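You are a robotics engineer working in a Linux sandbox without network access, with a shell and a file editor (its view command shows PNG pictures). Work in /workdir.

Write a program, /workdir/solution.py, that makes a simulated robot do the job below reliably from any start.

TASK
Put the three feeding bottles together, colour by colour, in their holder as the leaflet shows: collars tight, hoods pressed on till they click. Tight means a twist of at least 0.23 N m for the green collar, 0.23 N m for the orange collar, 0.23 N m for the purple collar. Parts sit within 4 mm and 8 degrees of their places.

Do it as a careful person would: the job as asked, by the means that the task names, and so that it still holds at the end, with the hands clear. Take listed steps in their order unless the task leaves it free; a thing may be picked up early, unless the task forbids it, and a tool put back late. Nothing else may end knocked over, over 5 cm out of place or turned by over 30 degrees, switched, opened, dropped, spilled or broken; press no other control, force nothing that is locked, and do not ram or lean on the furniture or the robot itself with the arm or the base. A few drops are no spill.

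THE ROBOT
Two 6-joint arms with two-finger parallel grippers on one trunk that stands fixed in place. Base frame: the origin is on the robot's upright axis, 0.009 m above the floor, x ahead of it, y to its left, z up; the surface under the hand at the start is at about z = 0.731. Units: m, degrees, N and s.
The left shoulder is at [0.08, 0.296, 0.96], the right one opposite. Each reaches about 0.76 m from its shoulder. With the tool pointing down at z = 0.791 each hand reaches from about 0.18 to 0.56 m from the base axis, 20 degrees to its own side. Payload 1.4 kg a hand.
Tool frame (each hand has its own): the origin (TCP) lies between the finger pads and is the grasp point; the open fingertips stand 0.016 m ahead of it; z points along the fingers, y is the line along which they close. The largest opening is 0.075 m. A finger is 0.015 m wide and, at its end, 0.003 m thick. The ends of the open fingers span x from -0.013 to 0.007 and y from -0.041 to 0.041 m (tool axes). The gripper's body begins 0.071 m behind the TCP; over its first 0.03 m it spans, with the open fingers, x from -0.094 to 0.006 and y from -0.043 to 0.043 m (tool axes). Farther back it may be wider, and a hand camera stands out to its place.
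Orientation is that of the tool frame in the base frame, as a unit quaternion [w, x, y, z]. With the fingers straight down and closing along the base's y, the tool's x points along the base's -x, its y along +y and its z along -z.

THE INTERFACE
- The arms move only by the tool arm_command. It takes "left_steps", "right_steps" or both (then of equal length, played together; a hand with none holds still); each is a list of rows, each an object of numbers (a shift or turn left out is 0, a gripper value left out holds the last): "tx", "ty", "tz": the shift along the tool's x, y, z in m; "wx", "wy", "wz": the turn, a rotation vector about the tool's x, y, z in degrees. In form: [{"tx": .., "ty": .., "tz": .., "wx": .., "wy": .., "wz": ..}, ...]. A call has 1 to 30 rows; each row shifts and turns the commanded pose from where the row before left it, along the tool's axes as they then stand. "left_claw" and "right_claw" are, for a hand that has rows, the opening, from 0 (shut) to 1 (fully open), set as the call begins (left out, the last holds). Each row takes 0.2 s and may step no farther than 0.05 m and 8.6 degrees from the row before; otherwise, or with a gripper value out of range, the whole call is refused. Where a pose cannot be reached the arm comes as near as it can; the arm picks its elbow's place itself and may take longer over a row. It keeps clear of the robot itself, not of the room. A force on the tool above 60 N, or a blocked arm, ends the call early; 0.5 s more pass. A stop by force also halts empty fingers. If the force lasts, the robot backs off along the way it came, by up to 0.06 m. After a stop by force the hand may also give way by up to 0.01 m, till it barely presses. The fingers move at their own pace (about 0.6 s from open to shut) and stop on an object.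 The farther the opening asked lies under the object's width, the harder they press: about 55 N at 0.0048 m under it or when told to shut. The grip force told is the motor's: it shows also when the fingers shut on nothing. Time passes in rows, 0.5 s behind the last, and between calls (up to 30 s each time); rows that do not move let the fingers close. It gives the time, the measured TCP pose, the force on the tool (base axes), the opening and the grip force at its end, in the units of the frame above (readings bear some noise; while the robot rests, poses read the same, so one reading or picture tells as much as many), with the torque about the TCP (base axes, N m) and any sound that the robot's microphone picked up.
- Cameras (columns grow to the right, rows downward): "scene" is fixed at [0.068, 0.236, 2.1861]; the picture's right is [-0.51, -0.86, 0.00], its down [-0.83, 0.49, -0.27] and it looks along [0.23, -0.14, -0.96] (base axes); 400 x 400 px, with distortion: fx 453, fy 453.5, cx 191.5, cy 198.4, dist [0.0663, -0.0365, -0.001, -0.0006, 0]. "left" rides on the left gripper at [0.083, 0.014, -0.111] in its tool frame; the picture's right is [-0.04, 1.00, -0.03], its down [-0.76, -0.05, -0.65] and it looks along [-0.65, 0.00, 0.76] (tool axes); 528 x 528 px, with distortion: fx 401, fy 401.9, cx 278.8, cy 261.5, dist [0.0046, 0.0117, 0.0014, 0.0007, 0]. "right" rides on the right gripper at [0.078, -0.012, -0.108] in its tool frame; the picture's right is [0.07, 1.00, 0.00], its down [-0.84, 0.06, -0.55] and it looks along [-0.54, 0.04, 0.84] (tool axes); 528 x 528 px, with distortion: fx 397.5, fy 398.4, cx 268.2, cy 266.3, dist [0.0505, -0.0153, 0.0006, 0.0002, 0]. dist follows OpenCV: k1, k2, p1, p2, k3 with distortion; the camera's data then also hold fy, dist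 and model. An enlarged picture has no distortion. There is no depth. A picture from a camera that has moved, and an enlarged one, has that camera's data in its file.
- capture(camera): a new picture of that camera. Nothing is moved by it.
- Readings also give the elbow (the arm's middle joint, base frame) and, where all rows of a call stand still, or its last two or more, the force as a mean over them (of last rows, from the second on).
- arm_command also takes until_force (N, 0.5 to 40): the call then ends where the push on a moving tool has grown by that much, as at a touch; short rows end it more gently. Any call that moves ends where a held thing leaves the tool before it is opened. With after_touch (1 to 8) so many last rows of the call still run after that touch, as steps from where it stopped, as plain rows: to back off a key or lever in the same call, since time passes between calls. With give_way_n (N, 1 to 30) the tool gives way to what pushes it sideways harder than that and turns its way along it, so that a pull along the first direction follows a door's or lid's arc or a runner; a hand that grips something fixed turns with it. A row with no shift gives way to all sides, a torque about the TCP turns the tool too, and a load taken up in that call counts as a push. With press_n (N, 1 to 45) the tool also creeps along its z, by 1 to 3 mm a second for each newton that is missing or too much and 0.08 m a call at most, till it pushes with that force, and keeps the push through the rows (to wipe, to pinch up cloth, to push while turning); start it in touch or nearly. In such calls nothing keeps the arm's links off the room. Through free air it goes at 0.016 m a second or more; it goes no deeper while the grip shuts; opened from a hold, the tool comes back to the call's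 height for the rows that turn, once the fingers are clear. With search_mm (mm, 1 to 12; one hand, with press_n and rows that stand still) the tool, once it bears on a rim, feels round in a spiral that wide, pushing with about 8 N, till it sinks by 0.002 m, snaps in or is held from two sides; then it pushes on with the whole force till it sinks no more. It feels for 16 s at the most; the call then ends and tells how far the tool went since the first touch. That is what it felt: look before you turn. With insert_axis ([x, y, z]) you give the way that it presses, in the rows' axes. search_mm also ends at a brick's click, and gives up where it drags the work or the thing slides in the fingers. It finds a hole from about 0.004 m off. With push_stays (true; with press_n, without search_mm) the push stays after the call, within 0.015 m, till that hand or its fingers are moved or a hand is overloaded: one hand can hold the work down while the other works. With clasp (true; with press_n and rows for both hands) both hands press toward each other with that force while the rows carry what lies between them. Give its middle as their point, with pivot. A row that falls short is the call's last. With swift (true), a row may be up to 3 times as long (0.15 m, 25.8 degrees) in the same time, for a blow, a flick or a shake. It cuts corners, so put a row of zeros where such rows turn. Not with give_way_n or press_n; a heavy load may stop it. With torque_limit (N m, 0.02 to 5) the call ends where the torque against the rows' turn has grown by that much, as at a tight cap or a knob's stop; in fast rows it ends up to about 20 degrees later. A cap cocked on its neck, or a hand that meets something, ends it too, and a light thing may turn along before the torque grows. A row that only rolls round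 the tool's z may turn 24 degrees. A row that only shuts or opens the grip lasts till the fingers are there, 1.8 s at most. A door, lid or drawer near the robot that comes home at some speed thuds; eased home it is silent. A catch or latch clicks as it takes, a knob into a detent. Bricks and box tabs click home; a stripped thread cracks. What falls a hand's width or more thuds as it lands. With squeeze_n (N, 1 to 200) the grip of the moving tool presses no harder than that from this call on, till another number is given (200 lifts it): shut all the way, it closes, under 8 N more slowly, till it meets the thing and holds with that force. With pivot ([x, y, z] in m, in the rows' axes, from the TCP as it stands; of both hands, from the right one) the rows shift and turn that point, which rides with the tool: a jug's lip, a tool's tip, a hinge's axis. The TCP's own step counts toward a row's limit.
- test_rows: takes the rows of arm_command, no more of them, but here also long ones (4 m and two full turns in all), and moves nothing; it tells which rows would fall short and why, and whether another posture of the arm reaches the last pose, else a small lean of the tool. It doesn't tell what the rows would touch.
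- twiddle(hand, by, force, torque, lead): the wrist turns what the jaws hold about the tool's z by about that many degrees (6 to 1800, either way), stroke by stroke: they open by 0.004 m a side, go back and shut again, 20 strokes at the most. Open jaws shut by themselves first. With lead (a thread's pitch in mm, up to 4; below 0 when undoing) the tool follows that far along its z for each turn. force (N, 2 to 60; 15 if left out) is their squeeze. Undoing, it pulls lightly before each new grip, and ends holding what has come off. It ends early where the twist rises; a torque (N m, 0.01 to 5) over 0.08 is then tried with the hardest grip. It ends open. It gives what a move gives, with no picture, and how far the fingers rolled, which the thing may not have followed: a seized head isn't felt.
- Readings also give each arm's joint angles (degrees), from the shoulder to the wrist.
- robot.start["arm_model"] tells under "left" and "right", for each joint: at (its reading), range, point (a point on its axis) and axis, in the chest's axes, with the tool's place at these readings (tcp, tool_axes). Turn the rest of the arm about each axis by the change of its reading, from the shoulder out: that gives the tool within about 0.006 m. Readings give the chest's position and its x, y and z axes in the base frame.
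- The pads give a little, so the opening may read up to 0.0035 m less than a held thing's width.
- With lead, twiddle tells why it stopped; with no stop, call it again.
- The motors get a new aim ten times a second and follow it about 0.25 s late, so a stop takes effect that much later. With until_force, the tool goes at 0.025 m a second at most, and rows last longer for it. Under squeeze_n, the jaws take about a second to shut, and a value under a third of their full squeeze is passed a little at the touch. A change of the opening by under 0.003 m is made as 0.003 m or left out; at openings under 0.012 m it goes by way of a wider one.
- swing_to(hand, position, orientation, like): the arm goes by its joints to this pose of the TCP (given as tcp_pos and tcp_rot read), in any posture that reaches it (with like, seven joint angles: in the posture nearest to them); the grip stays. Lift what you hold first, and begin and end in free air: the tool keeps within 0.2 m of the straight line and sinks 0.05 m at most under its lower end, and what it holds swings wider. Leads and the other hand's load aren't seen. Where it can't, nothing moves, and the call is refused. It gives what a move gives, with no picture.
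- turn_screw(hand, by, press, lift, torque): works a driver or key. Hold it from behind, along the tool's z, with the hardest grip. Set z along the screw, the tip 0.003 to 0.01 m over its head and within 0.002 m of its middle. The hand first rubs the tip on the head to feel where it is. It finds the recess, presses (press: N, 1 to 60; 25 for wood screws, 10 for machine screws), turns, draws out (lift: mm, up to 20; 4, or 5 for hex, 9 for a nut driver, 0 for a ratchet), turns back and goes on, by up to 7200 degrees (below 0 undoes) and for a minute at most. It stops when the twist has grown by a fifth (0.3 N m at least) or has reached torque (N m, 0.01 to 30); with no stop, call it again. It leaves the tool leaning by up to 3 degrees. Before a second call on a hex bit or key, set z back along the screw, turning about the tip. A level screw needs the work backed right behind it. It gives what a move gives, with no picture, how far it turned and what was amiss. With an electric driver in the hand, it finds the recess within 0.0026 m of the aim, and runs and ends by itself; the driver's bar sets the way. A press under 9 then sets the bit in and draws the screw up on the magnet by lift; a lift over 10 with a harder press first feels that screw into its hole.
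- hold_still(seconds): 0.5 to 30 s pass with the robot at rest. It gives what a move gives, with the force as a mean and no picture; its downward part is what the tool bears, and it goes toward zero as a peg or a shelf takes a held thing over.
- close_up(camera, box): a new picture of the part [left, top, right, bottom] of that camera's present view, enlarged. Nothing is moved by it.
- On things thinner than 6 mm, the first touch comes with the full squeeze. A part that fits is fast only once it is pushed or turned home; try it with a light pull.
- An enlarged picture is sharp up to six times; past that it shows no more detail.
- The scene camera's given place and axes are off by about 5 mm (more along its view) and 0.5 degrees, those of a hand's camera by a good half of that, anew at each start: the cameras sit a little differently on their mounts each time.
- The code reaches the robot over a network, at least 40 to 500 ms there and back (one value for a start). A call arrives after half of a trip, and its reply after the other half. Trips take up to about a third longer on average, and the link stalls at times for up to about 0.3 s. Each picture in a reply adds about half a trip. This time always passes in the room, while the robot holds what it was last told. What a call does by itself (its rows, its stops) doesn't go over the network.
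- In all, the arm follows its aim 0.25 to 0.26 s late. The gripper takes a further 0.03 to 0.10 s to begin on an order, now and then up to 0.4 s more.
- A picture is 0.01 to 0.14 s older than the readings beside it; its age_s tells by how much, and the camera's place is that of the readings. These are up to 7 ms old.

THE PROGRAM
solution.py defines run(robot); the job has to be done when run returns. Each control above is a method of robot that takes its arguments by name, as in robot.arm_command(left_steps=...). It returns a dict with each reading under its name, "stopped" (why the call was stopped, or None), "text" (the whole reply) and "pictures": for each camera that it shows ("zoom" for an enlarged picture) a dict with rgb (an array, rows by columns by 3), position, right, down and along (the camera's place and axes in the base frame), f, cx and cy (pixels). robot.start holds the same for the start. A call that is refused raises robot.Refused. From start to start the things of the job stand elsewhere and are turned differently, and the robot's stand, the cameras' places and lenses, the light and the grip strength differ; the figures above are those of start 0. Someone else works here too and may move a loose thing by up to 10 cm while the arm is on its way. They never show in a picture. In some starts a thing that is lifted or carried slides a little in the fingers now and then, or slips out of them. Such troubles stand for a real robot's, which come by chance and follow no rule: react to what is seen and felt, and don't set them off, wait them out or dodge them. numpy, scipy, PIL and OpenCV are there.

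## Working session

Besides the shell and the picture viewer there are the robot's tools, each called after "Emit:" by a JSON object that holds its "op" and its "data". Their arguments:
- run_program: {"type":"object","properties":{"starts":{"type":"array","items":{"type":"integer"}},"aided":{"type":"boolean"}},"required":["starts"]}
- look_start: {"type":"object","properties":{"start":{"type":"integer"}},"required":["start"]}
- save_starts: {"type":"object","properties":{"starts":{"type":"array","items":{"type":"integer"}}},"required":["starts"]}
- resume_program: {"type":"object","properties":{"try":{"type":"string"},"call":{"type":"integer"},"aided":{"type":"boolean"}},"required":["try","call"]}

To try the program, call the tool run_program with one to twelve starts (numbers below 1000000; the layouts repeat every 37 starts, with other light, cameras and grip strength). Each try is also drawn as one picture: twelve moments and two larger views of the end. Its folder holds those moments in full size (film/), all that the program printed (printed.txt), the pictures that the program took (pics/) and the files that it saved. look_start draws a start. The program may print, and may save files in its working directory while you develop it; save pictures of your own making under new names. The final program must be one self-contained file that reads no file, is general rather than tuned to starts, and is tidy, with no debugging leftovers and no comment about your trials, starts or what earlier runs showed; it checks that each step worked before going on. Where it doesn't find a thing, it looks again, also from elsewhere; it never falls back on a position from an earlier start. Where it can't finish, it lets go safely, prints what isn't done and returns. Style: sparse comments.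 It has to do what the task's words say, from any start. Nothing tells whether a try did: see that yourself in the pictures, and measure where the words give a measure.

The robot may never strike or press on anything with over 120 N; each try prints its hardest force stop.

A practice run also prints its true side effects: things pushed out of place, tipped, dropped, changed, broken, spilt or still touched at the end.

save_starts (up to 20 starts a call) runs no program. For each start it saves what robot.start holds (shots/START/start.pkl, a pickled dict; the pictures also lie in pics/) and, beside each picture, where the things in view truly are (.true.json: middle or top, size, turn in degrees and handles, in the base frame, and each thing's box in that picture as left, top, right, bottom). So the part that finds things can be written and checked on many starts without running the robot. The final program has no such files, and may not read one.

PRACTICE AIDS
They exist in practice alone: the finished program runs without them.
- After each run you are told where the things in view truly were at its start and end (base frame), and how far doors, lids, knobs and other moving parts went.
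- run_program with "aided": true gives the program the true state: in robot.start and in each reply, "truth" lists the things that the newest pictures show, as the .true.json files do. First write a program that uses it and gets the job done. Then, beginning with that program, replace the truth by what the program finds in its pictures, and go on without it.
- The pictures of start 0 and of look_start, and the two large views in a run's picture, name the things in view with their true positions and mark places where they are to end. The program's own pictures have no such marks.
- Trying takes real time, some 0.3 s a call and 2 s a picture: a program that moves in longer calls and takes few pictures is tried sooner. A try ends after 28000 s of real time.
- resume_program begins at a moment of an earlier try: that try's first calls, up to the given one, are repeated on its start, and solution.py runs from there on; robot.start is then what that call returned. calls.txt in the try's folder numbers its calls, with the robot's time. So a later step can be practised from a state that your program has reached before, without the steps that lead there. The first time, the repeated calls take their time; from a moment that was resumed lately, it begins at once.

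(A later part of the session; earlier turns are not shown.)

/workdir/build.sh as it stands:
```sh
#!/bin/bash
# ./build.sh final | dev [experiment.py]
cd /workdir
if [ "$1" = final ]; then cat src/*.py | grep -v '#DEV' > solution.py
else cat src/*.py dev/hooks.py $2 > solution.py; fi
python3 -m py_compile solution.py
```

```bash
cd /workdir; cat > tmp/toys.sh <<'E'
#!/bin/bash
# each line of stdin: args
xargs -P2 -L1 bash -c 'env $( [ "$1" = LOOSE ] && echo LOOSE=60 ) timeout 900 python3 dev/toy.py $0 $( [ "$1" = LOOSE ] || echo "$@" ) 2>&1 | grep -v ": done" | tail -6 | cut -c1-220'
E
chmod +x tmp/toys.sh; printf '%s\n' "28 LOOSE" "5 slip:bottle:lie" "23 slip:nipple:lie move:collar" "7 slip:collar:inv" "9 slip:hood:lie move:nipple" "10 move:holder:4" "36 slide:bottle slide:nipple slide:collar slide:hood" "20 move:bottle move:hood" | tmp/toys.sh
```

```text
toy ['28'] OK hits 0 clock 1335 real 73 unused []
the green bottle can't be stood up; looking again
the green bottle can't be stood up; looking again
green: not done, its bottle isn't in the holder
orange: not done, its bottle isn't in the holder
purple: not done, its bottle isn't in the holder
toy ['5', 'slip:bottle:lie'] FAILED hits 0 clock 2170 real 303 unused []
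the green collar slipped out of the right hand; looking again
toy ['7', 'slip:collar:inv'] OK hits 0 clock 1474 real 80 unused []
the nipple can't be stood up; looking again
the nipple can't be stood up; looking again
green: not done, its collar isn't on
orange: not done, its collar isn't on
purple: not done, its nipple isn't on
toy ['23', 'slip:nipple:lie', 'move:collar'] FAILED hits 0 clock 2747 real 378 unused [['move', 'collar']]
the left arm can't get there with the green hood; looking again
the left arm can't get there with the green hood; looking again
green: not done, its hood isn't on
orange: not done, its hood isn't on
purple: not done, its hood isn't on
toy ['9', 'slip:hood:lie', 'move:nipple'] FAILED hits 0 clock 1384 real 106 unused []
the place for the nipple isn't where it was; looking again
toy ['10', 'move:holder:4'] OK hits 0 clock 1408 real 92 unused []
the nipple doesn't go down into its place; looking again
toy ['36', 'slide:bottle', 'slide:nipple', 'slide:collar', 'slide:hood'] OK hits 0 clock 1426 real 72 unused []
Still running in the background as job /tmp/bash_jobs.1000/a8dde5827198 (pid 7543).
```

```bash
cd /workdir; ./L toy5 | grep -E "TOY|stand up|tip up|examined|TROUBLE" | head -40 | cut -c1-200; echo; ./L toy23 | grep -E "TOY|stand up|tip up|examined|TROUBLE" | head -30 | cut -c1-200; echo;  ./L toy9 | grep -E "TOY|stand up|tip up|examined|TROUBLE|hover.*hood" | tail -42 | head -22| cut -c1-200; cat src/a_geometry.py
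```

```text
[75 92.5] TOY rest bottle 95.0 90 21.6079
[76 93.9] TROUBLE the green bottle slipped out of the left hand
[101 121.2] examined green bottle [0.494 -0.179 0.764] [0.061 0.998 0.003] [np.float64(0.21503982330054086), np.float64(0.2158328916915453)] 20.5114
[101 121.2] stand up green bottle [0.061 0.998 0.003] left 45 -52 47.6683
[113 147.6] tip up 83.3639 80.7413
[121 162.0] TOY rest bottle 81.0413 90 0.5292
[134 183.7] examined green bottle [0.252 -0.227 0.764] [0.721 0.693 -0.002] [np.float64(0.2014624731509655), np.float64(0.23880980492356466)] 20.5139
[134 183.7] stand up green bottle [0.721 0.693 -0.002] left 39 -72 53.586
[146 210.3] tip up 87.0139 84.0783
[154 222.1] TOY rest bottle 84.0786 90 0.3461
[167 243.8] examined green bottle [0.249 -0.225 0.764] [0.757 0.654 -0.001] [np.float64(0.17789893198594622), np.float64(0.24036037443721978)] 20.4683
[167 243.8] stand up green bottle [0.757 0.654 -0.001] left 39 -76 55.8835
[179 270.6] tip up 87.0107 84.0813
[187 282.4] TOY rest bottle 84.0703 90 0.239
[200 304.1] examined green bottle [0.25 -0.226 0.764] [0.746 0.666 -0.001] [np.float64(0.20352090938640835), np.float64(0.2532453922555366)] 20.3958
[200 304.1] TROUBLE the green bottle cant be stood up
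[211 311.2] stand up green bottle [0.746 0.666 -0.001] left 39 -76 55.8056
[223 336.0] tip up 86.9885 84.0623
[231 347.8] TOY rest bottle 84.0574 90 0.2252
[244 369.5] examined green bottle [0.251 -0.227 0.764] [0.734 0.679 -0.001] [np.float64(0.20380388159600227), np.float64(0.2481077602844985)] 20.4032
[244 369.5] stand up green bottle [0.734 0.679 -0.001] left 39 -72 53.6838
[256 396.1] tip up 86.9753 84.0699
[264 407.9] TOY rest bottle 84.0695 90 0.0876
[277 429.6] examined green bottle [0.248 -0.223 0.764] [0.769 0.639 -0.001] [np.float64(0.1960392947462986), np.float64(0.24211492676690347)] 20.3736
[277 429.6] stand up green bottle [0.769 0.639 -0.001] left 39 -76 55.746
[289 456.4] tip up 86.9406 84.0394
[297 468.2] TOY rest bottle 84.0549 90 0.1238
[310 489.9] examined green bottle [0.249 -0.224 0.764] [0.759 0.651 -0.001] [np.float64(0.19977400635259507), np.float64(0.24238354139818058)] 20.4098
[310 489.9] TROUBLE the green bottle cant be stood up
[321 497.0] stand up green bottle [0.759 0.651 -0.001] left 39 -76 55.6767
[333 521.8] tip up 86.9421 84.0501
[341 533.6] TOY rest bottle 84.0599 90 0.1084
[354 555.3] examined green bottle [0.25 -0.225 0.764] [0.747 0.664 0.] [np.float64(0.2079725010163183), np.float64(0.24404520911061647)] 20.4059
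[354 555.3] stand up green bottle [0.747 0.664 0.] left 39 -76 55.5701
[366 582.1] tip up 86.8898 83.9969
[374 593.9] TOY rest bottle 84.0566 90 0.0857
[387 615.6] examined green bottle [0.251 -0.226 0.764] [0.736 0.677 -0.] [np.float64(0.2138300290499501), np.float64(0.23421754730389702)] 20.4125
[387 615.6] stand up green bottle [0.736 0.677 -0.] left 39 -72 53.5605
[399 642.2] tip up 86.898 84.0202
[407 654.0] TOY rest bottle 84.0815 90 0.0575

[86 118.3] TOY seated bottle 0.7842 0.2357 0
[107 163.6] TOY seated bottle 0.4177 0.0135 0
[128 212.3] TOY seated bottle 0.0 0.0 0
[141 235.3] TOY rest nipple 95.0 113 168.2955
[142 237.9] TROUBLE the nipple slipped out of the left hand
[171 263.6] examined nipple [0.511 0.041 0.753] [-0.111 -0.089 0.99] [np.float64(1.9899051685055547), np.float64(2.149008216567041)] 0.0697
[177 268.8] examined nipple [0.508 0.05 0.768] [0.296 -0.861 -0.414] [np.float64(0.28554921610727996), np.float64(0.3235427473572629)] 15.138
[197 305.5] TOY seated nipple 0.0171 0.1062 0
[221 353.2] TOY seated nipple 0.5646 0.6237 0
[223 357.6] stand up nipple [0.296 -0.861 -0.414] left 18 -36 141.8764
[234 380.7] tip up 93.6189 90.5253
[243 400.2] TOY rest nipple 89.105 113 0.0643
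[255 420.0] examined nipple [0.291 -0.068 0.768] [0.805 0.47 -0.363] [np.float64(0.41314368623581715), np.float64(0.4421049427476733)] 15.1781
[255 420.0] stand up nipple [0.805 0.47 -0.363] left 27 -92 96.0618
[267 448.2] tip up 55.6919 51.3068
[275 462.0] TOY rest nipple 52.9865 113 0.052
[288 486.5] examined nipple [0.292 -0.068 0.768] [0.789 0.495 -0.364] [np.float64(0.4379528689728708), np.float64(0.44552276165892307)] 15.239
[288 486.5] stand up nipple [0.789 0.495 -0.364] left 24 -88 90.3366
[300 514.5] tip up 58.7803 54.3953
[308 528.3] TOY rest nipple 56.1151 113 0.0
[321 552.8] examined nipple [0.292 -0.067 0.768] [0.81 0.462 -0.362] [np.float64(0.42356313098499937), np.float64(0.4423130552535897)] 15.2071
[321 552.8] TROUBLE the nipple cant be stood up
[332 560.7] stand up nipple [0.81 0.462 -0.362] left 27 -92 96.1137
[344 586.7] tip up 55.6419 51.2569
[352 600.5] TOY rest nipple 53.0171 113 0.0
[365 625.0] examined nipple [0.292 -0.067 0.768] [0.794 0.485 -0.365] [np.float64(0.4170976377074785), np.float64(0.4284494179948615)] 15.4067
[365 625.0] stand up nipple [0.794 0.485 -0.365] left 27 -92 96.2038
[377 653.2] tip up 55.8019 51.4169
[385 667.0] TOY rest nipple 52.9473 113 0.0349
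[398 691.5] examined nipple [0.292 -0.067 0.768] [0.781 0.508 -0.363] [np.float64(0.4250601973020192), np.float64(0.44264668717098915)] 15.3603

[534 1008.6] TOY seated collar 0.1158 0.7468 349.9008
[541 1022.2] TOY seated collar 0.1499 0.6279 419.8547
[548 1035.8] TOY seated collar 0.0607 0.6363 489.8278
[555 1049.4] TOY seated collar 0.0952 0.1277 499.9933
[601 1139.6] TOY seated closed bottle 0.0 -0.0 530.0
[603 1144.2] hover right green hood [0.484 -0.213 0.747] 0.1473 [12.4 33.2 114. 5.1 -1.5 -12.5]
[614 1166.5] hover right green hood [0.428 0.12 0.846] 0.5728 [48.3 49.6 59.9 42.3 4.1 -2.8]
[616 1166.5] TOY rest hood 95.0 90 159.8954
[617 1169.1] TROUBLE the green hood slipped out of the right hand
[644 1201.6] examined green hood [0.501 0.073 0.76] [0.119 0.392 0.912] [np.float64(4.3346879050452785), np.float64(18.828939674542564)] 12.7982
[650 1209.0] examined green hood [0.486 0.077 0.761] [0.956 -0.11 0.272] [np.float64(3.2417869913808603), np.float64(3.7383597239415853)] 13.7586
[656 1216.4] examined green hood [0.523 0.071 0.766] [-0.968 0.252 0.002] [np.float64(0.116177403164708), np.float64(0.10458037188614558)] 18.7108
[656 1216.4] stand up green hood [-0.968 0.252 0.002] left -45 8 inf
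[656 1216.4] hover left green hood [0.5 0.077 0.766] inf [-24.5 94. 15.5 115.7 -6.6 5.2]
[656 1216.4] TROUBLE the left arm cant get there with the green hood
[669 1229.8] stand up green hood [-0.968 0.252 0.002] left -45 8 inf
[669 1229.8] hover left green hood [0.5 0.077 0.766] inf [-24.5 94. 15.5 115.7 -6.6 5.2]
[669 1229.8] TROUBLE the left arm cant get there with the green hood
[684 1248.3] stand up green hood [-0.968 0.252 0.002] left -45 8 inf
[684 1248.3] hover left green hood [0.5 0.077 0.766] inf [-24.5 94. 15.5 115.7 -6.6 5.3]
[684 1248.3] TROUBLE the left arm cant get there with the green hood
[699 1266.8] stand up green hood [-0.968 0.252 0.002] left -45 8 inf
"""Assembles three feeding bottles in their holder: bottles, nipples, collars, hoods."""
import copy
from collections import namedtuple
from contextlib import suppress

import cv2
import numpy as np
from scipy.ndimage import gaussian_filter1d, uniform_filter1d
from scipy.spatial.transform import Rotation

DEG = np.pi / 180
UP = np.array([0.0, 0.0, 1.0])
COLOURS = ("green", "orange", "purple")
KINDS = ("bottle", "nipple", "collar", "hood")
CLOSED = "closed bottle"


class Trouble(Exception):
    """A step did not work."""


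# ---------------------------------------------------------------- geometry

def unit(v):
    return v / np.maximum(np.linalg.norm(v, axis=-1, keepdims=True), 1e-12)


def rot(v):
    return cv2.Rodrigues(np.asarray(v, float))[0]


def rotvec(R):
    return Rotation.from_matrix(R).as_rotvec()


def pose(p=(0, 0, 0), R=np.eye(3)):
    T = np.eye(4)
    T[:3, :3], T[:3, 3] = R, p
    return T


def inv(T):
    return pose(-T[:3, :3].T @ T[:3, 3], T[:3, :3].T)


def apply(T, X):
    return np.asarray(X) @ T[:3, :3].T + T[:3, 3]


def turned(T, w, about):
    """T turned by the rotation vector w about a point."""
    return pose(about - rot(w) @ about, rot(w)) @ T


def swing(a, b):
    """The shortest rotation vector that takes direction a to b."""
    c = np.cross(a, b)
    n = np.linalg.norm(c)
    if n < 1e-9:
        return np.zeros(3) if a @ b > 0 else np.pi * unit(np.cross(a, [1, 0.3, 0]))
    return c / n * np.arctan2(n, a @ b)


def flat(a, b):
    return np.hypot(a[0] - b[0], a[1] - b[1])


# ---------------------------------------------------------------- kinematics

FLIP = np.diag([-1.0, 1.0, -1.0])
LINKS = np.array([[0, 0, 0], [0.02, 0, 0], [0, 0, 0.264], [0.245, 0, 0.06], [0, 0, -0.074], [0, 0, 0]])
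AXES = np.eye(3)[[2, 1, 1, 1, 0, 2]]
ZERO = np.array([0, 0, 90, 90, 0, 0]) * DEG
TOOL = pose([-0.044, 0, -0.1663], FLIP)
LOW = np.array([-120, -60, 35, -85, -85, -115]) * DEG
HIGH = np.array([120, 110, 160, 86, 85, 115]) * DEG


def chain(base, q):
    """The tool pose, and a point and the direction of each joint's axis."""
    T, points, axes = pose(base), [], []
    for link, axis, angle in zip(LINKS, AXES, q - ZERO):
        T = T @ pose(link, rot(axis * angle))
        points.append(T[:3, 3])
        axes.append(T[:3, :3] @ axis)
    return T @ TOOL, np.array(points), np.array(axes)


def inverse(base, T):
    """Joint angles for one or many tool poses."""
    W = T @ inv(TOOL)
    x, y, z = np.moveaxis(W[..., :3, 3] - base, -1, 0)
    yaw = np.arctan2(y, x)
    c, s = np.cos(yaw)[..., None], np.sin(yaw)[..., None]
    out, side = c * W[..., 0, :3] + s * W[..., 1, :3], c * W[..., 1, :3] - s * W[..., 0, :3]
    pitch = np.arctan2(out[..., 2], W[..., 2, 2])
    r = np.hypot(x, y) - LINKS[1, 0] - LINKS[4, 2] * np.sin(pitch)
    z = z - LINKS[4, 2] * np.cos(pitch)
    a, b = LINKS[2, 2], np.linalg.norm(LINKS[3])
    bend = np.arccos(np.clip((r * r + z * z - a * a - b * b) / (2 * a * b), -1, 1))
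    shoulder = np.arctan2(r, z) - np.arctan2(b * np.sin(bend), a + b * np.cos(bend))
    elbow = bend + np.arctan2(LINKS[3, 2], LINKS[3, 0])
    return np.stack([yaw, shoulder, elbow, pitch + np.pi - shoulder - elbow,
                     -np.arcsin(np.clip(side[..., 2], -1, 1)), np.arctan2(side[..., 0], side[..., 1])], -1)


def slack(q):
    return np.minimum(q - LOW, HIGH - q).min(-1)


def jacobian(base, q):
    T, points, axes = chain(base, q)
    return np.vstack([np.cross(axes, T[:3, 3] - points).T, axes.T])


def gravity_torque(base, q):
    T, points, axes = chain(base, q)
    centres = np.vstack([(points[:-1] + points[1:]) / 2, apply(T, [-0.035, 0, -0.095])])
    weights = np.triu(np.ones((6, 6))) * [0, 12, 9, 4.5, 4, 6]
    return -np.cross(axes, weights @ centres - weights.sum(1)[:, None] * points)[:, 2]


def attitude(heading, tilt, roll=0.0):
    """Fingers down, leaning forward by tilt toward the heading; they close level if roll is 0."""
    return rot(UP * heading) @ rot([0, -tilt, 0]) @ FLIP @ rot(UP * roll)
```

```bash
cd /workdir; tail -4 /tmp/bash_jobs.1000/a8dde5827198/stdout; ./build.sh dev
```

```text
toy ['36', 'slide:bottle', 'slide:nipple', 'slide:collar', 'slide:hood'] OK hits 0 clock 1426 real 72 unused []
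the purple bottle isn't where it was; looking again
the green hood isn't where it was; looking again
toy ['20', 'move:bottle', 'move:hood'] OK hits 0 clock 1430 real 103 unused []
```

Emit:
{"op": "run_program", "data": {"starts": [7,0,19,20,28,18], "aided": true}}

```text
start 7: the program ran to its end; ended at 2229 s after 930 calls; force stops 0; side effects: none; picture: runs/031_start7/film.png
truly, at the start (base frame, m): bottle holder middle [0.452, -0.059, 0.763], turned -98.0 degrees; green feeding bottle middle [0.539, 0.27, 0.801], turned 75.0 degrees; silicone nipple middle [0.385, 0.312, 0.773], turned 25.0 degrees; orange feeding bottle middle [0.518, 0.15, 0.801], turned -167.0 degrees; silicone nipple middle [0.383, 0.253, 0.773], turned -53.0 degrees; purple feeding bottle middle [0.499, 0.224, 0.801], turned -34.0 degrees; silicone nipple middle [0.365, 0.194, 0.773], turned 93.0 degrees; green collar middle [0.305, -0.397, 0.763], turned 100.0 degrees; green hood middle [0.413, -0.443, 0.775], turned 98.0 degrees; orange collar middle [0.343, -0.333, 0.763], turned -178.0 degrees; orange hood middle [0.43, -0.297, 0.775], turned -37.0 degrees; purple collar middle [0.323, -0.28, 0.763], turned -113.0 degrees; purple hood middle [0.421, -0.36, 0.775], turned -74.0 degrees; collar tray middle [0.378, -0.358, 0.756], turned -99.0 degrees; bottle tray middle [0.457, 0.238, 0.756], turned -98.0 degrees
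truly, at the end (base frame, m): bottle holder middle [0.453, -0.058, 0.763], turned -99.0 degrees; green feeding bottle middle [0.464, 0.017, 0.805], turned -157.0 degrees; orange feeding bottle middle [0.452, -0.057, 0.805], turned 44.0 degrees; purple feeding bottle middle [0.441, -0.132, 0.805], turned 161.0 degrees; green collar middle [0.464, 0.017, 0.851], turned -174.0 degrees; green hood middle [0.464, 0.017, 0.877], turned 101.0 degrees; orange collar middle [0.452, -0.057, 0.851], turned -29.0 degrees; orange hood middle [0.452, -0.057, 0.876], turned -36.0 degrees; purple collar middle [0.441, -0.132, 0.851], turned -7.0 degrees; purple hood middle [0.441, -0.132, 0.878], turned -15.0 degrees; collar tray middle [0.378, -0.358, 0.756], turned -99.0 degrees; bottle tray middle [0.457, 0.238, 0.756], turned -98.0 degrees
the green hood doesn't seem to sit right; looking again
green: done
orange: done
purple: done

start 0: the program ran to its end; ended at 3875 s after 1810 calls; force stops 0; side effects: none; picture: runs/031_start0/film.png
truly, at the start (base frame, m): bottle holder middle [0.517, 0.093, 0.745], turned -88.0 degrees; green feeding bottle middle [0.55, 0.33, 0.783], turned -170.0 degrees; silicone nipple middle [0.382, 0.472, 0.755], turned 176.0 degrees; orange feeding bottle middle [0.479, 0.389, 0.783], turned -61.0 degrees; silicone nipple middle [0.366, 0.4, 0.755], turned -50.0 degrees; purple feeding bottle middle [0.544, 0.473, 0.783], turned -148.0 degrees; silicone nipple middle [0.366, 0.315, 0.755], turned -128.0 degrees; green collar middle [0.406, -0.123, 0.744], turned -13.0 degrees; green hood middle [0.535, -0.091, 0.757], turned -111.0 degrees; orange collar middle [0.436, -0.244, 0.744], turned 16.0 degrees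; orange hood middle [0.536, -0.239, 0.757], turned 161.0 degrees; purple collar middle [0.403, -0.193, 0.744], turned -82.0 degrees; purple hood middle [0.527, -0.162, 0.757], turned -125.0 degrees; bottle tray middle [0.461, 0.395, 0.737], turned -85.0 degrees; collar tray middle [0.476, -0.187, 0.737], turned -88.0 degrees
truly, at the end (base frame, m): bottle holder middle [0.511, 0.084, 0.745], turned -89.0 degrees; green feeding bottle middle [0.51, 0.159, 0.787], turned 51.0 degrees; orange feeding bottle middle [0.511, 0.084, 0.787], turned -100.0 degrees; purple feeding bottle middle [0.512, 0.009, 0.787], turned 3.0 degrees; green collar middle [0.51, 0.159, 0.833], turned 148.0 degrees; green hood middle [0.51, 0.159, 0.859], turned -109.0 degrees; orange collar middle [0.511, 0.084, 0.833], turned -19.0 degrees; orange hood middle [0.52, 0.096, 0.858], turned -153.0 degrees; purple collar middle [0.512, 0.009, 0.833], turned 14.0 degrees; purple hood middle [0.512, 0.009, 0.859], turned -108.0 degrees; bottle tray middle [0.461, 0.395, 0.737], turned -85.0 degrees; collar tray middle [0.477, -0.187, 0.737], turned -88.0 degrees
the orange collar isn't where it was; looking again
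the orange hood can't be found; looking again
the orange hood can't be found; looking again
the orange hood can't be found; looking again
the left arm can't get there with the orange hood; looking again
the left arm can't get there with the orange hood; looking again
the left arm can't get there with the orange hood; looking again
the left arm can't get there with the orange hood; looking again
the left arm can't get there with the orange hood; looking again
the left arm can't get there with the orange hood; looking again
the left arm can't get there with the orange hood; looking again
the left arm can't get there with the orange hood; looking again
green: done
orange: not done, its hood isn't on
purple: done

start 19: the program ran to its end; ended at 3174 s after 1359 calls; force stops 0; side effects: none; picture: runs/031_start19/film.png
truly, at the start (base frame, m): bottle holder middle [0.594, -0.107, 0.746], turned -93.0 degrees; green feeding bottle middle [0.687, 0.084, 0.788], turned -99.0 degrees; silicone nipple middle [0.515, 0.295, 0.757], turned 101.0 degrees; orange feeding bottle middle [0.686, 0.235, 0.788], turned -4.0 degrees; silicone nipple middle [0.5, 0.209, 0.757], turned -18.0 degrees; purple feeding bottle middle [0.594, 0.172, 0.788], turned 142.0 degrees; silicone nipple middle [0.478, 0.112, 0.757], turned -18.0 degrees; green collar middle [0.402, -0.35, 0.745], turned -29.0 degrees; green hood middle [0.532, -0.39, 0.759], turned 109.0 degrees; orange collar middle [0.423, -0.42, 0.745], turned -137.0 degrees; orange hood middle [0.562, -0.323, 0.759], turned -32.0 degrees; purple collar middle [0.442, -0.483, 0.745], turned 90.0 degrees; purple hood middle [0.556, -0.48, 0.759], turned -179.0 degrees; collar tray middle [0.496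, -0.407, 0.737], turned -83.0 degrees
truly, at the end (base frame, m): bottle holder middle [0.591, -0.109, 0.746], turned -91.0 degrees; green feeding bottle middle [0.593, -0.025, 0.792], turned -158.0 degrees; silicone nipple middle [0.592, -0.109, 0.864], turned 43.0 degrees; orange feeding bottle middle [0.592, -0.11, 0.792], turned -53.0 degrees; silicone nipple middle [0.59, -0.193, 0.864], turned -79.0 degrees; purple feeding bottle middle [0.59, -0.193, 0.792], turned 94.0 degrees; silicone nipple middle [0.593, -0.025, 0.864], turned -30.0 degrees; green collar middle [0.593, -0.025, 0.848], turned -148.0 degrees; green hood middle [0.531, -0.39, 0.759], turned 109.0 degrees; orange collar middle [0.592, -0.11, 0.85], turned -98.0 degrees; orange hood middle [0.56, -0.323, 0.759], turned -32.0 degrees; purple collar middle [0.59, -0.193, 0.85], turned 129.0 degrees; purple hood middle [0.555, -0.48, 0.759], turned -179.0 degrees; collar tray middle [0.495, -0.408, 0.737], turned -83.0 degrees
the nipple doesn't go down into its place; looking again
the left arm was stopped (stopped in row 2 (left hand): the held thing left the tool; the commanded pose is now the measured one); looking again
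the nipple doesn't go down into its place; looking again
the nipple doesn't go down into its place; looking again
the nipple isn't where it was; looking again
the nipple doesn't go down into its place; looking again
the nipple doesn't go down into its place; looking again
the nipple isn't where it was; looking again
the nipple doesn't seem to sit right; looking again
the nipple slipped out of the right hand; looking again
the green collar doesn't go down into its place; looking again
the right arm was stopped (out of reach); looking again
green: not done, its collar isn't screwed down
orange: not done, its collar isn't screwed down
purple: not done, its collar isn't screwed down

start 20: the program ran to its end; ended at 2422 s after 1054 calls; force stops 0; side effects: feed hood orange is still touched; picture: runs/031_start20/film.png
truly, at the start (base frame, m): bottle holder middle [0.525, 0.218, 0.751], turned -74.0 degrees; green feeding bottle middle [0.498, 0.6, 0.789], turned 129.0 degrees; silicone nipple middle [0.32, 0.571, 0.76], turned -2.0 degrees; orange feeding bottle middle [0.511, 0.45, 0.789], turned 165.0 degrees; silicone nipple middle [0.316, 0.473, 0.76], turned -170.0 degrees; purple feeding bottle middle [0.422, 0.53, 0.789], turned -130.0 degrees; silicone nipple middle [0.336, 0.425, 0.76], turned 41.0 degrees; green collar middle [0.47, -0.098, 0.749], turned 3.0 degrees; green hood middle [0.644, -0.114, 0.762], turned -175.0 degrees; orange collar middle [0.46, -0.006, 0.749], turned 9.0 degrees; orange hood middle [0.587, -0.058, 0.762], turned 100.0 degrees; purple collar middle [0.511, -0.156, 0.749], turned -166.0 degrees; purple hood middle [0.579, 0.022, 0.762], turned -15.0 degrees; bottle tray middle [0.397, 0.513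, 0.742], turned -76.0 degrees; collar tray middle [0.55, -0.067, 0.742], turned -77.0 degrees
truly, at the end (base frame, m): bottle holder middle [0.525, 0.218, 0.751], turned -75.0 degrees; green feeding bottle middle [0.505, 0.292, 0.793], turned 35.0 degrees; silicone nipple middle [0.545, 0.144, 0.859], turned -91.0 degrees; orange feeding bottle middle [0.525, 0.218, 0.793], turned 90.0 degrees; silicone nipple middle [0.525, 0.218, 0.859], turned 99.0 degrees; purple feeding bottle middle [0.546, 0.144, 0.793], turned 158.0 degrees; green collar middle [0.505, 0.292, 0.841], turned 57.0 degrees; green hood middle [0.505, 0.292, 0.867], turned -132.0 degrees; orange collar middle [0.525, 0.218, 0.841], turned 18.0 degrees; orange hood middle [0.266, -0.441, 1.012], turned 11.0 degrees; purple collar middle [0.546, 0.144, 0.841], turned -91.0 degrees; purple hood middle [0.579, 0.022, 0.762], turned -15.0 degrees; bottle tray middle [0.397, 0.513, 0.742], turned -76.0 degrees
the orange hood doesn't seem to sit right; looking again
the right arm can't get there with the orange hood; looking again
the right arm can't get there with the orange hood; looking again
the right arm can't get there with the orange hood; looking again
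the right arm can't get there with the orange hood; looking again
the right arm can't get there with the orange hood; looking again
the right arm can't get there with the orange hood; looking again
the right arm can't get there with the orange hood; looking again
the right arm can't get there with the orange hood; looking again
the right arm can't get there with the orange hood; looking again
the right arm can't get there with the orange hood; looking again
the right arm can't get there with the orange hood; looking again
green: done
orange: not done, its hood isn't on
purple: not done, its hood isn't on

start 28: the program ran to its end; ended at 504 s after 347 calls; force stops 0; side effects: none; picture: runs/031_start28/film.png
truly, at the start (base frame, m): bottle holder middle [0.392, 0.164, 0.753], turned -71.0 degrees; green feeding bottle middle [0.37, 0.541, 0.792], turned -10.0 degrees; silicone nipple middle [0.195, 0.498, 0.763], turned 53.0 degrees; orange feeding bottle middle [0.393, 0.392, 0.792], turned 24.0 degrees; silicone nipple middle [0.211, 0.413, 0.763], turned -65.0 degrees; purple feeding bottle middle [0.334, 0.437, 0.792], turned 25.0 degrees; green collar middle [0.375, -0.145, 0.752], turned 160.0 degrees; green hood middle [0.464, -0.119, 0.765], turned 166.0 degrees; orange collar middle [0.351, -0.06, 0.752], turned 49.0 degrees; orange hood middle [0.433, -0.036, 0.765], turned -170.0 degrees; purple collar middle [0.392, -0.245, 0.752], turned 57.0 degrees; purple hood middle [0.513, -0.208, 0.765], turned -89.0 degrees; collar tray middle [0.427, -0.146, 0.744], turned -73.0 degrees; bottle tray middle [0.299, 0.457, 0.744], turned -76.0 degrees; bottle set leaflet middle [0.674, 0.246, 0.871], turned -78.0 degrees
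truly, at the end (base frame, m): bottle holder middle [0.392, 0.164, 0.753], turned -71.0 degrees; green feeding bottle middle [0.367, 0.238, 0.796], turned -61.0 degrees; orange feeding bottle middle [0.392, 0.164, 0.796], turned -12.0 degrees; silicone nipple middle [0.211, 0.413, 0.763], turned -65.0 degrees; purple feeding bottle middle [0.417, 0.091, 0.796], turned -33.0 degrees; silicone nipple middle [0.25, 0.36, 0.763], turned 51.0 degrees; green collar middle [0.375, -0.145, 0.752], turned 160.0 degrees; green hood middle [0.464, -0.119, 0.765], turned 166.0 degrees; orange collar middle [0.351, -0.06, 0.752], turned 49.0 degrees; orange hood middle [0.433, -0.036, 0.765], turned -170.0 degrees; purple collar middle [0.392, -0.245, 0.752], turned 57.0 degrees; purple hood middle [0.513, -0.208, 0.765], turned -89.0 degrees; bottle tray middle [0.299, 0.457, 0.744], turned -76.0 degrees; collar tray middle [0.427, -0.146, 0.744], turned -73.0 degrees
the left arm was stopped (out of reach); looking again
no free way for the left arm; looking again
no free way for the left arm; looking again
no free way for the left arm; looking again
no free way for the left arm; looking again
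no free way for the left arm; looking again
no free way for the left arm; looking again
no free way for the left arm; looking again
no free way for the left arm; looking again
no free way for the left arm; looking again
no free way for the left arm; looking again
no free way for the left arm; looking again
green: not done, its nipple isn't on
orange: not done, its nipple isn't on
purple: not done, its nipple isn't on

start 18: the program ran to its end; ended at 1539 s after 699 calls; force stops 0; side effects: none; picture: runs/031_start18/film.png
truly, at the start (base frame, m): bottle holder middle [0.572, -0.184, 0.753], turned -111.0 degrees; green feeding bottle middle [0.662, 0.181, 0.794], turned 124.0 degrees; silicone nipple middle [0.526, 0.241, 0.763], turned 161.0 degrees; orange feeding bottle middle [0.595, 0.159, 0.794], turned -139.0 degrees; silicone nipple middle [0.514, 0.152, 0.763], turned 19.0 degrees; purple feeding bottle middle [0.635, 0.056, 0.794], turned -174.0 degrees; silicone nipple middle [0.5, 0.049, 0.763], turned 79.0 degrees; green collar middle [0.446, -0.395, 0.752], turned 31.0 degrees; green hood middle [0.528, -0.565, 0.765], turned -58.0 degrees; orange collar middle [0.407, -0.511, 0.752], turned -41.0 degrees; orange hood middle [0.548, -0.504, 0.765], turned 154.0 degrees; purple collar middle [0.442, -0.459, 0.752], turned -22.0 degrees; purple hood middle [0.581, -0.438, 0.765], turned -148.0 degrees; collar tray middle [0.484, -0.481, 0.744], turned -115.0 degrees; bottle tray middle [0.579, 0.139, 0.744], turned -100.0 degrees
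truly, at the end (base frame, m): bottle holder middle [0.586, -0.176, 0.753], turned -117.0 degrees; green feeding bottle middle [0.624, -0.103, 0.798], turned 64.0 degrees; silicone nipple middle [0.68, -0.099, 0.754], turned 67.0 degrees; orange feeding bottle middle [0.585, -0.176, 0.798], turned 161.0 degrees; silicone nipple middle [0.584, -0.176, 0.868], turned 6.0 degrees; purple feeding bottle middle [0.548, -0.249, 0.798], turned 151.0 degrees; silicone nipple middle [0.624, -0.104, 0.868], turned 61.0 degrees; green collar middle [0.446, -0.395, 0.752], turned 31.0 degrees; green hood middle [0.528, -0.565, 0.765], turned -58.0 degrees; orange collar middle [0.407, -0.511, 0.752], turned -41.0 degrees; orange hood middle [0.548, -0.504, 0.765], turned 154.0 degrees; purple collar middle [0.442, -0.459, 0.752], turned -22.0 degrees; purple hood middle [0.581, -0.438, 0.765], turned -148.0 degrees; collar tray middle [0.484, -0.481, 0.744], turned -115.0 degrees
the left arm was stopped (stopped in row 2 (left hand): the held thing left the tool; the commanded pose is now the measured one); looking again
the nipple doesn't seem to sit right; looking again
the nipple slipped out of the right hand; looking again
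the nipple doesn't go down into its place; looking again
the left arm can't get there with the nipple; looking again
the left arm can't get there with the nipple; looking again
the left arm can't get there with the nipple; looking again
the left arm can't get there with the nipple; looking again
the left arm can't get there with the nipple; looking again
the left arm can't get there with the nipple; looking again
the left arm can't get there with the nipple; looking again
the left arm can't get there with the nipple; looking again
green: not done, its collar isn't on
orange: not done, its collar isn't on
purple: not done, its nipple isn't on
```

```bash
cd /workdir; for s in 7 0 19 20 28 18; do echo == $s; ./L 031_start$s | grep -E "TROUBLE|CHECKPOINT s|cpu" | cut -c1-140 | head -14; done
```

```text
== 7
[63 105.1] CHECKPOINT survey
[141 306.8] CHECKPOINT s1
[259 580.4] CHECKPOINT s2
[324 759.1] CHECKPOINT s4
[678 1654.5] CHECKPOINT s5
[710 1735.0] TROUBLE the green hood doesnt seem to sit right
[790 1915.1] CHECKPOINT s6
[913 2202.5] CHECKPOINT s6
[930 2228.8] cpu 104.6721
== 0
[59 95.5] CHECKPOINT survey
[129 278.3] CHECKPOINT s1
[197 440.6] CHECKPOINT s2
[227 512.1] TROUBLE the orange collar isnt where it was
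[296 669.1] CHECKPOINT s4
[612 1444.8] CHECKPOINT s5
[709 1680.1] CHECKPOINT s6
[974 2224.9] TROUBLE the orange hood cant be found
[1197 2696.1] TROUBLE the orange hood cant be found
[1474 3248.8] TROUBLE the orange hood cant be found
[1727 3774.1] TROUBLE the left arm cant get there with the orange hood
[1740 3795.8] TROUBLE the left arm cant get there with the orange hood
[1751 3807.6] TROUBLE the left arm cant get there with the orange hood
[1762 3819.3] TROUBLE the left arm cant get there with the orange hood
== 19
[84 146.0] CHECKPOINT survey
[221 521.5] CHECKPOINT s1
[317 746.7] TROUBLE the nipple doesnt go down into its place
[359 844.6] TROUBLE the left arm was stopped (stopped in row 2 (left hand): the held thing left the tool; the commanded pose is now the meas
[497 1172.7] TROUBLE the nipple doesnt go down into its place
[627 1479.6] TROUBLE the nipple doesnt go down into its place
[669 1568.4] TROUBLE the nipple isnt where it was
[790 1841.5] TROUBLE the nipple doesnt go down into its place
[927 2158.7] TROUBLE the nipple doesnt go down into its place
[969 2247.2] TROUBLE the nipple isnt where it was
[1042 2406.2] TROUBLE the nipple doesnt seem to sit right
[1076 2468.5] TROUBLE the nipple slipped out of the right hand
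[1155 2651.6] CHECKPOINT s2
[1204 2785.2] TROUBLE the green collar doesnt go down into its place
== 20
[85 145.6] CHECKPOINT survey
[158 344.3] CHECKPOINT s1
[225 508.6] CHECKPOINT s2
[317 761.1] CHECKPOINT s4
[731 1786.3] CHECKPOINT s5
[821 2016.5] TROUBLE the orange hood doesnt seem to sit right
[926 2266.9] TROUBLE the right arm cant get there with the orange hood
[941 2290.0] TROUBLE the right arm cant get there with the orange hood
[953 2303.7] TROUBLE the right arm cant get there with the orange hood
[965 2317.3] TROUBLE the right arm cant get there with the orange hood
[977 2330.8] TROUBLE the right arm cant get there with the orange hood
[989 2344.6] TROUBLE the right arm cant get there with the orange hood
[1001 2358.2] TROUBLE the right arm cant get there with the orange hood
[1013 2371.7] TROUBLE the right arm cant get there with the orange hood
== 28
[85 136.1] CHECKPOINT survey
[151 302.5] CHECKPOINT s1
[155 312.4] TROUBLE the left arm was stopped (out of reach)
[174 330.0] TROUBLE no free way for the left arm
[191 346.1] TROUBLE no free way for the left arm
[208 362.0] TROUBLE no free way for the left arm
[225 378.3] TROUBLE no free way for the left arm
[242 394.4] TROUBLE no free way for the left arm
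[259 410.3] TROUBLE no free way for the left arm
[275 426.5] TROUBLE no free way for the left arm
[292 442.7] TROUBLE no free way for the left arm
[309 459.1] TROUBLE no free way for the left arm
[326 475.3] TROUBLE no free way for the left arm
[343 491.2] TROUBLE no free way for the left arm
== 18
[84 156.1] CHECKPOINT survey
[191 443.1] CHECKPOINT s1
[202 475.2] TROUBLE the left arm was stopped (stopped in row 2 (left hand): the held thing left the tool; the commanded pose is now the meas
[291 690.8] TROUBLE the nipple doesnt seem to sit right
[422 978.4] TROUBLE the nipple slipped out of the right hand
[528 1221.1] TROUBLE the nipple doesnt go down into its place
[618 1428.4] TROUBLE the left arm cant get there with the nipple
[629 1442.7] TROUBLE the left arm cant get there with the nipple
[640 1457.2] TROUBLE the left arm cant get there with the nipple
[651 1471.8] TROUBLE the left arm cant get there with the nipple
[662 1486.8] TROUBLE the left arm cant get there with the nipple
[673 1501.6] TROUBLE the left arm cant get there with the nipple
[684 1516.6] TROUBLE the left arm cant get there with the nipple
[695 1531.0] TROUBLE the left arm cant get there with the nipple
```

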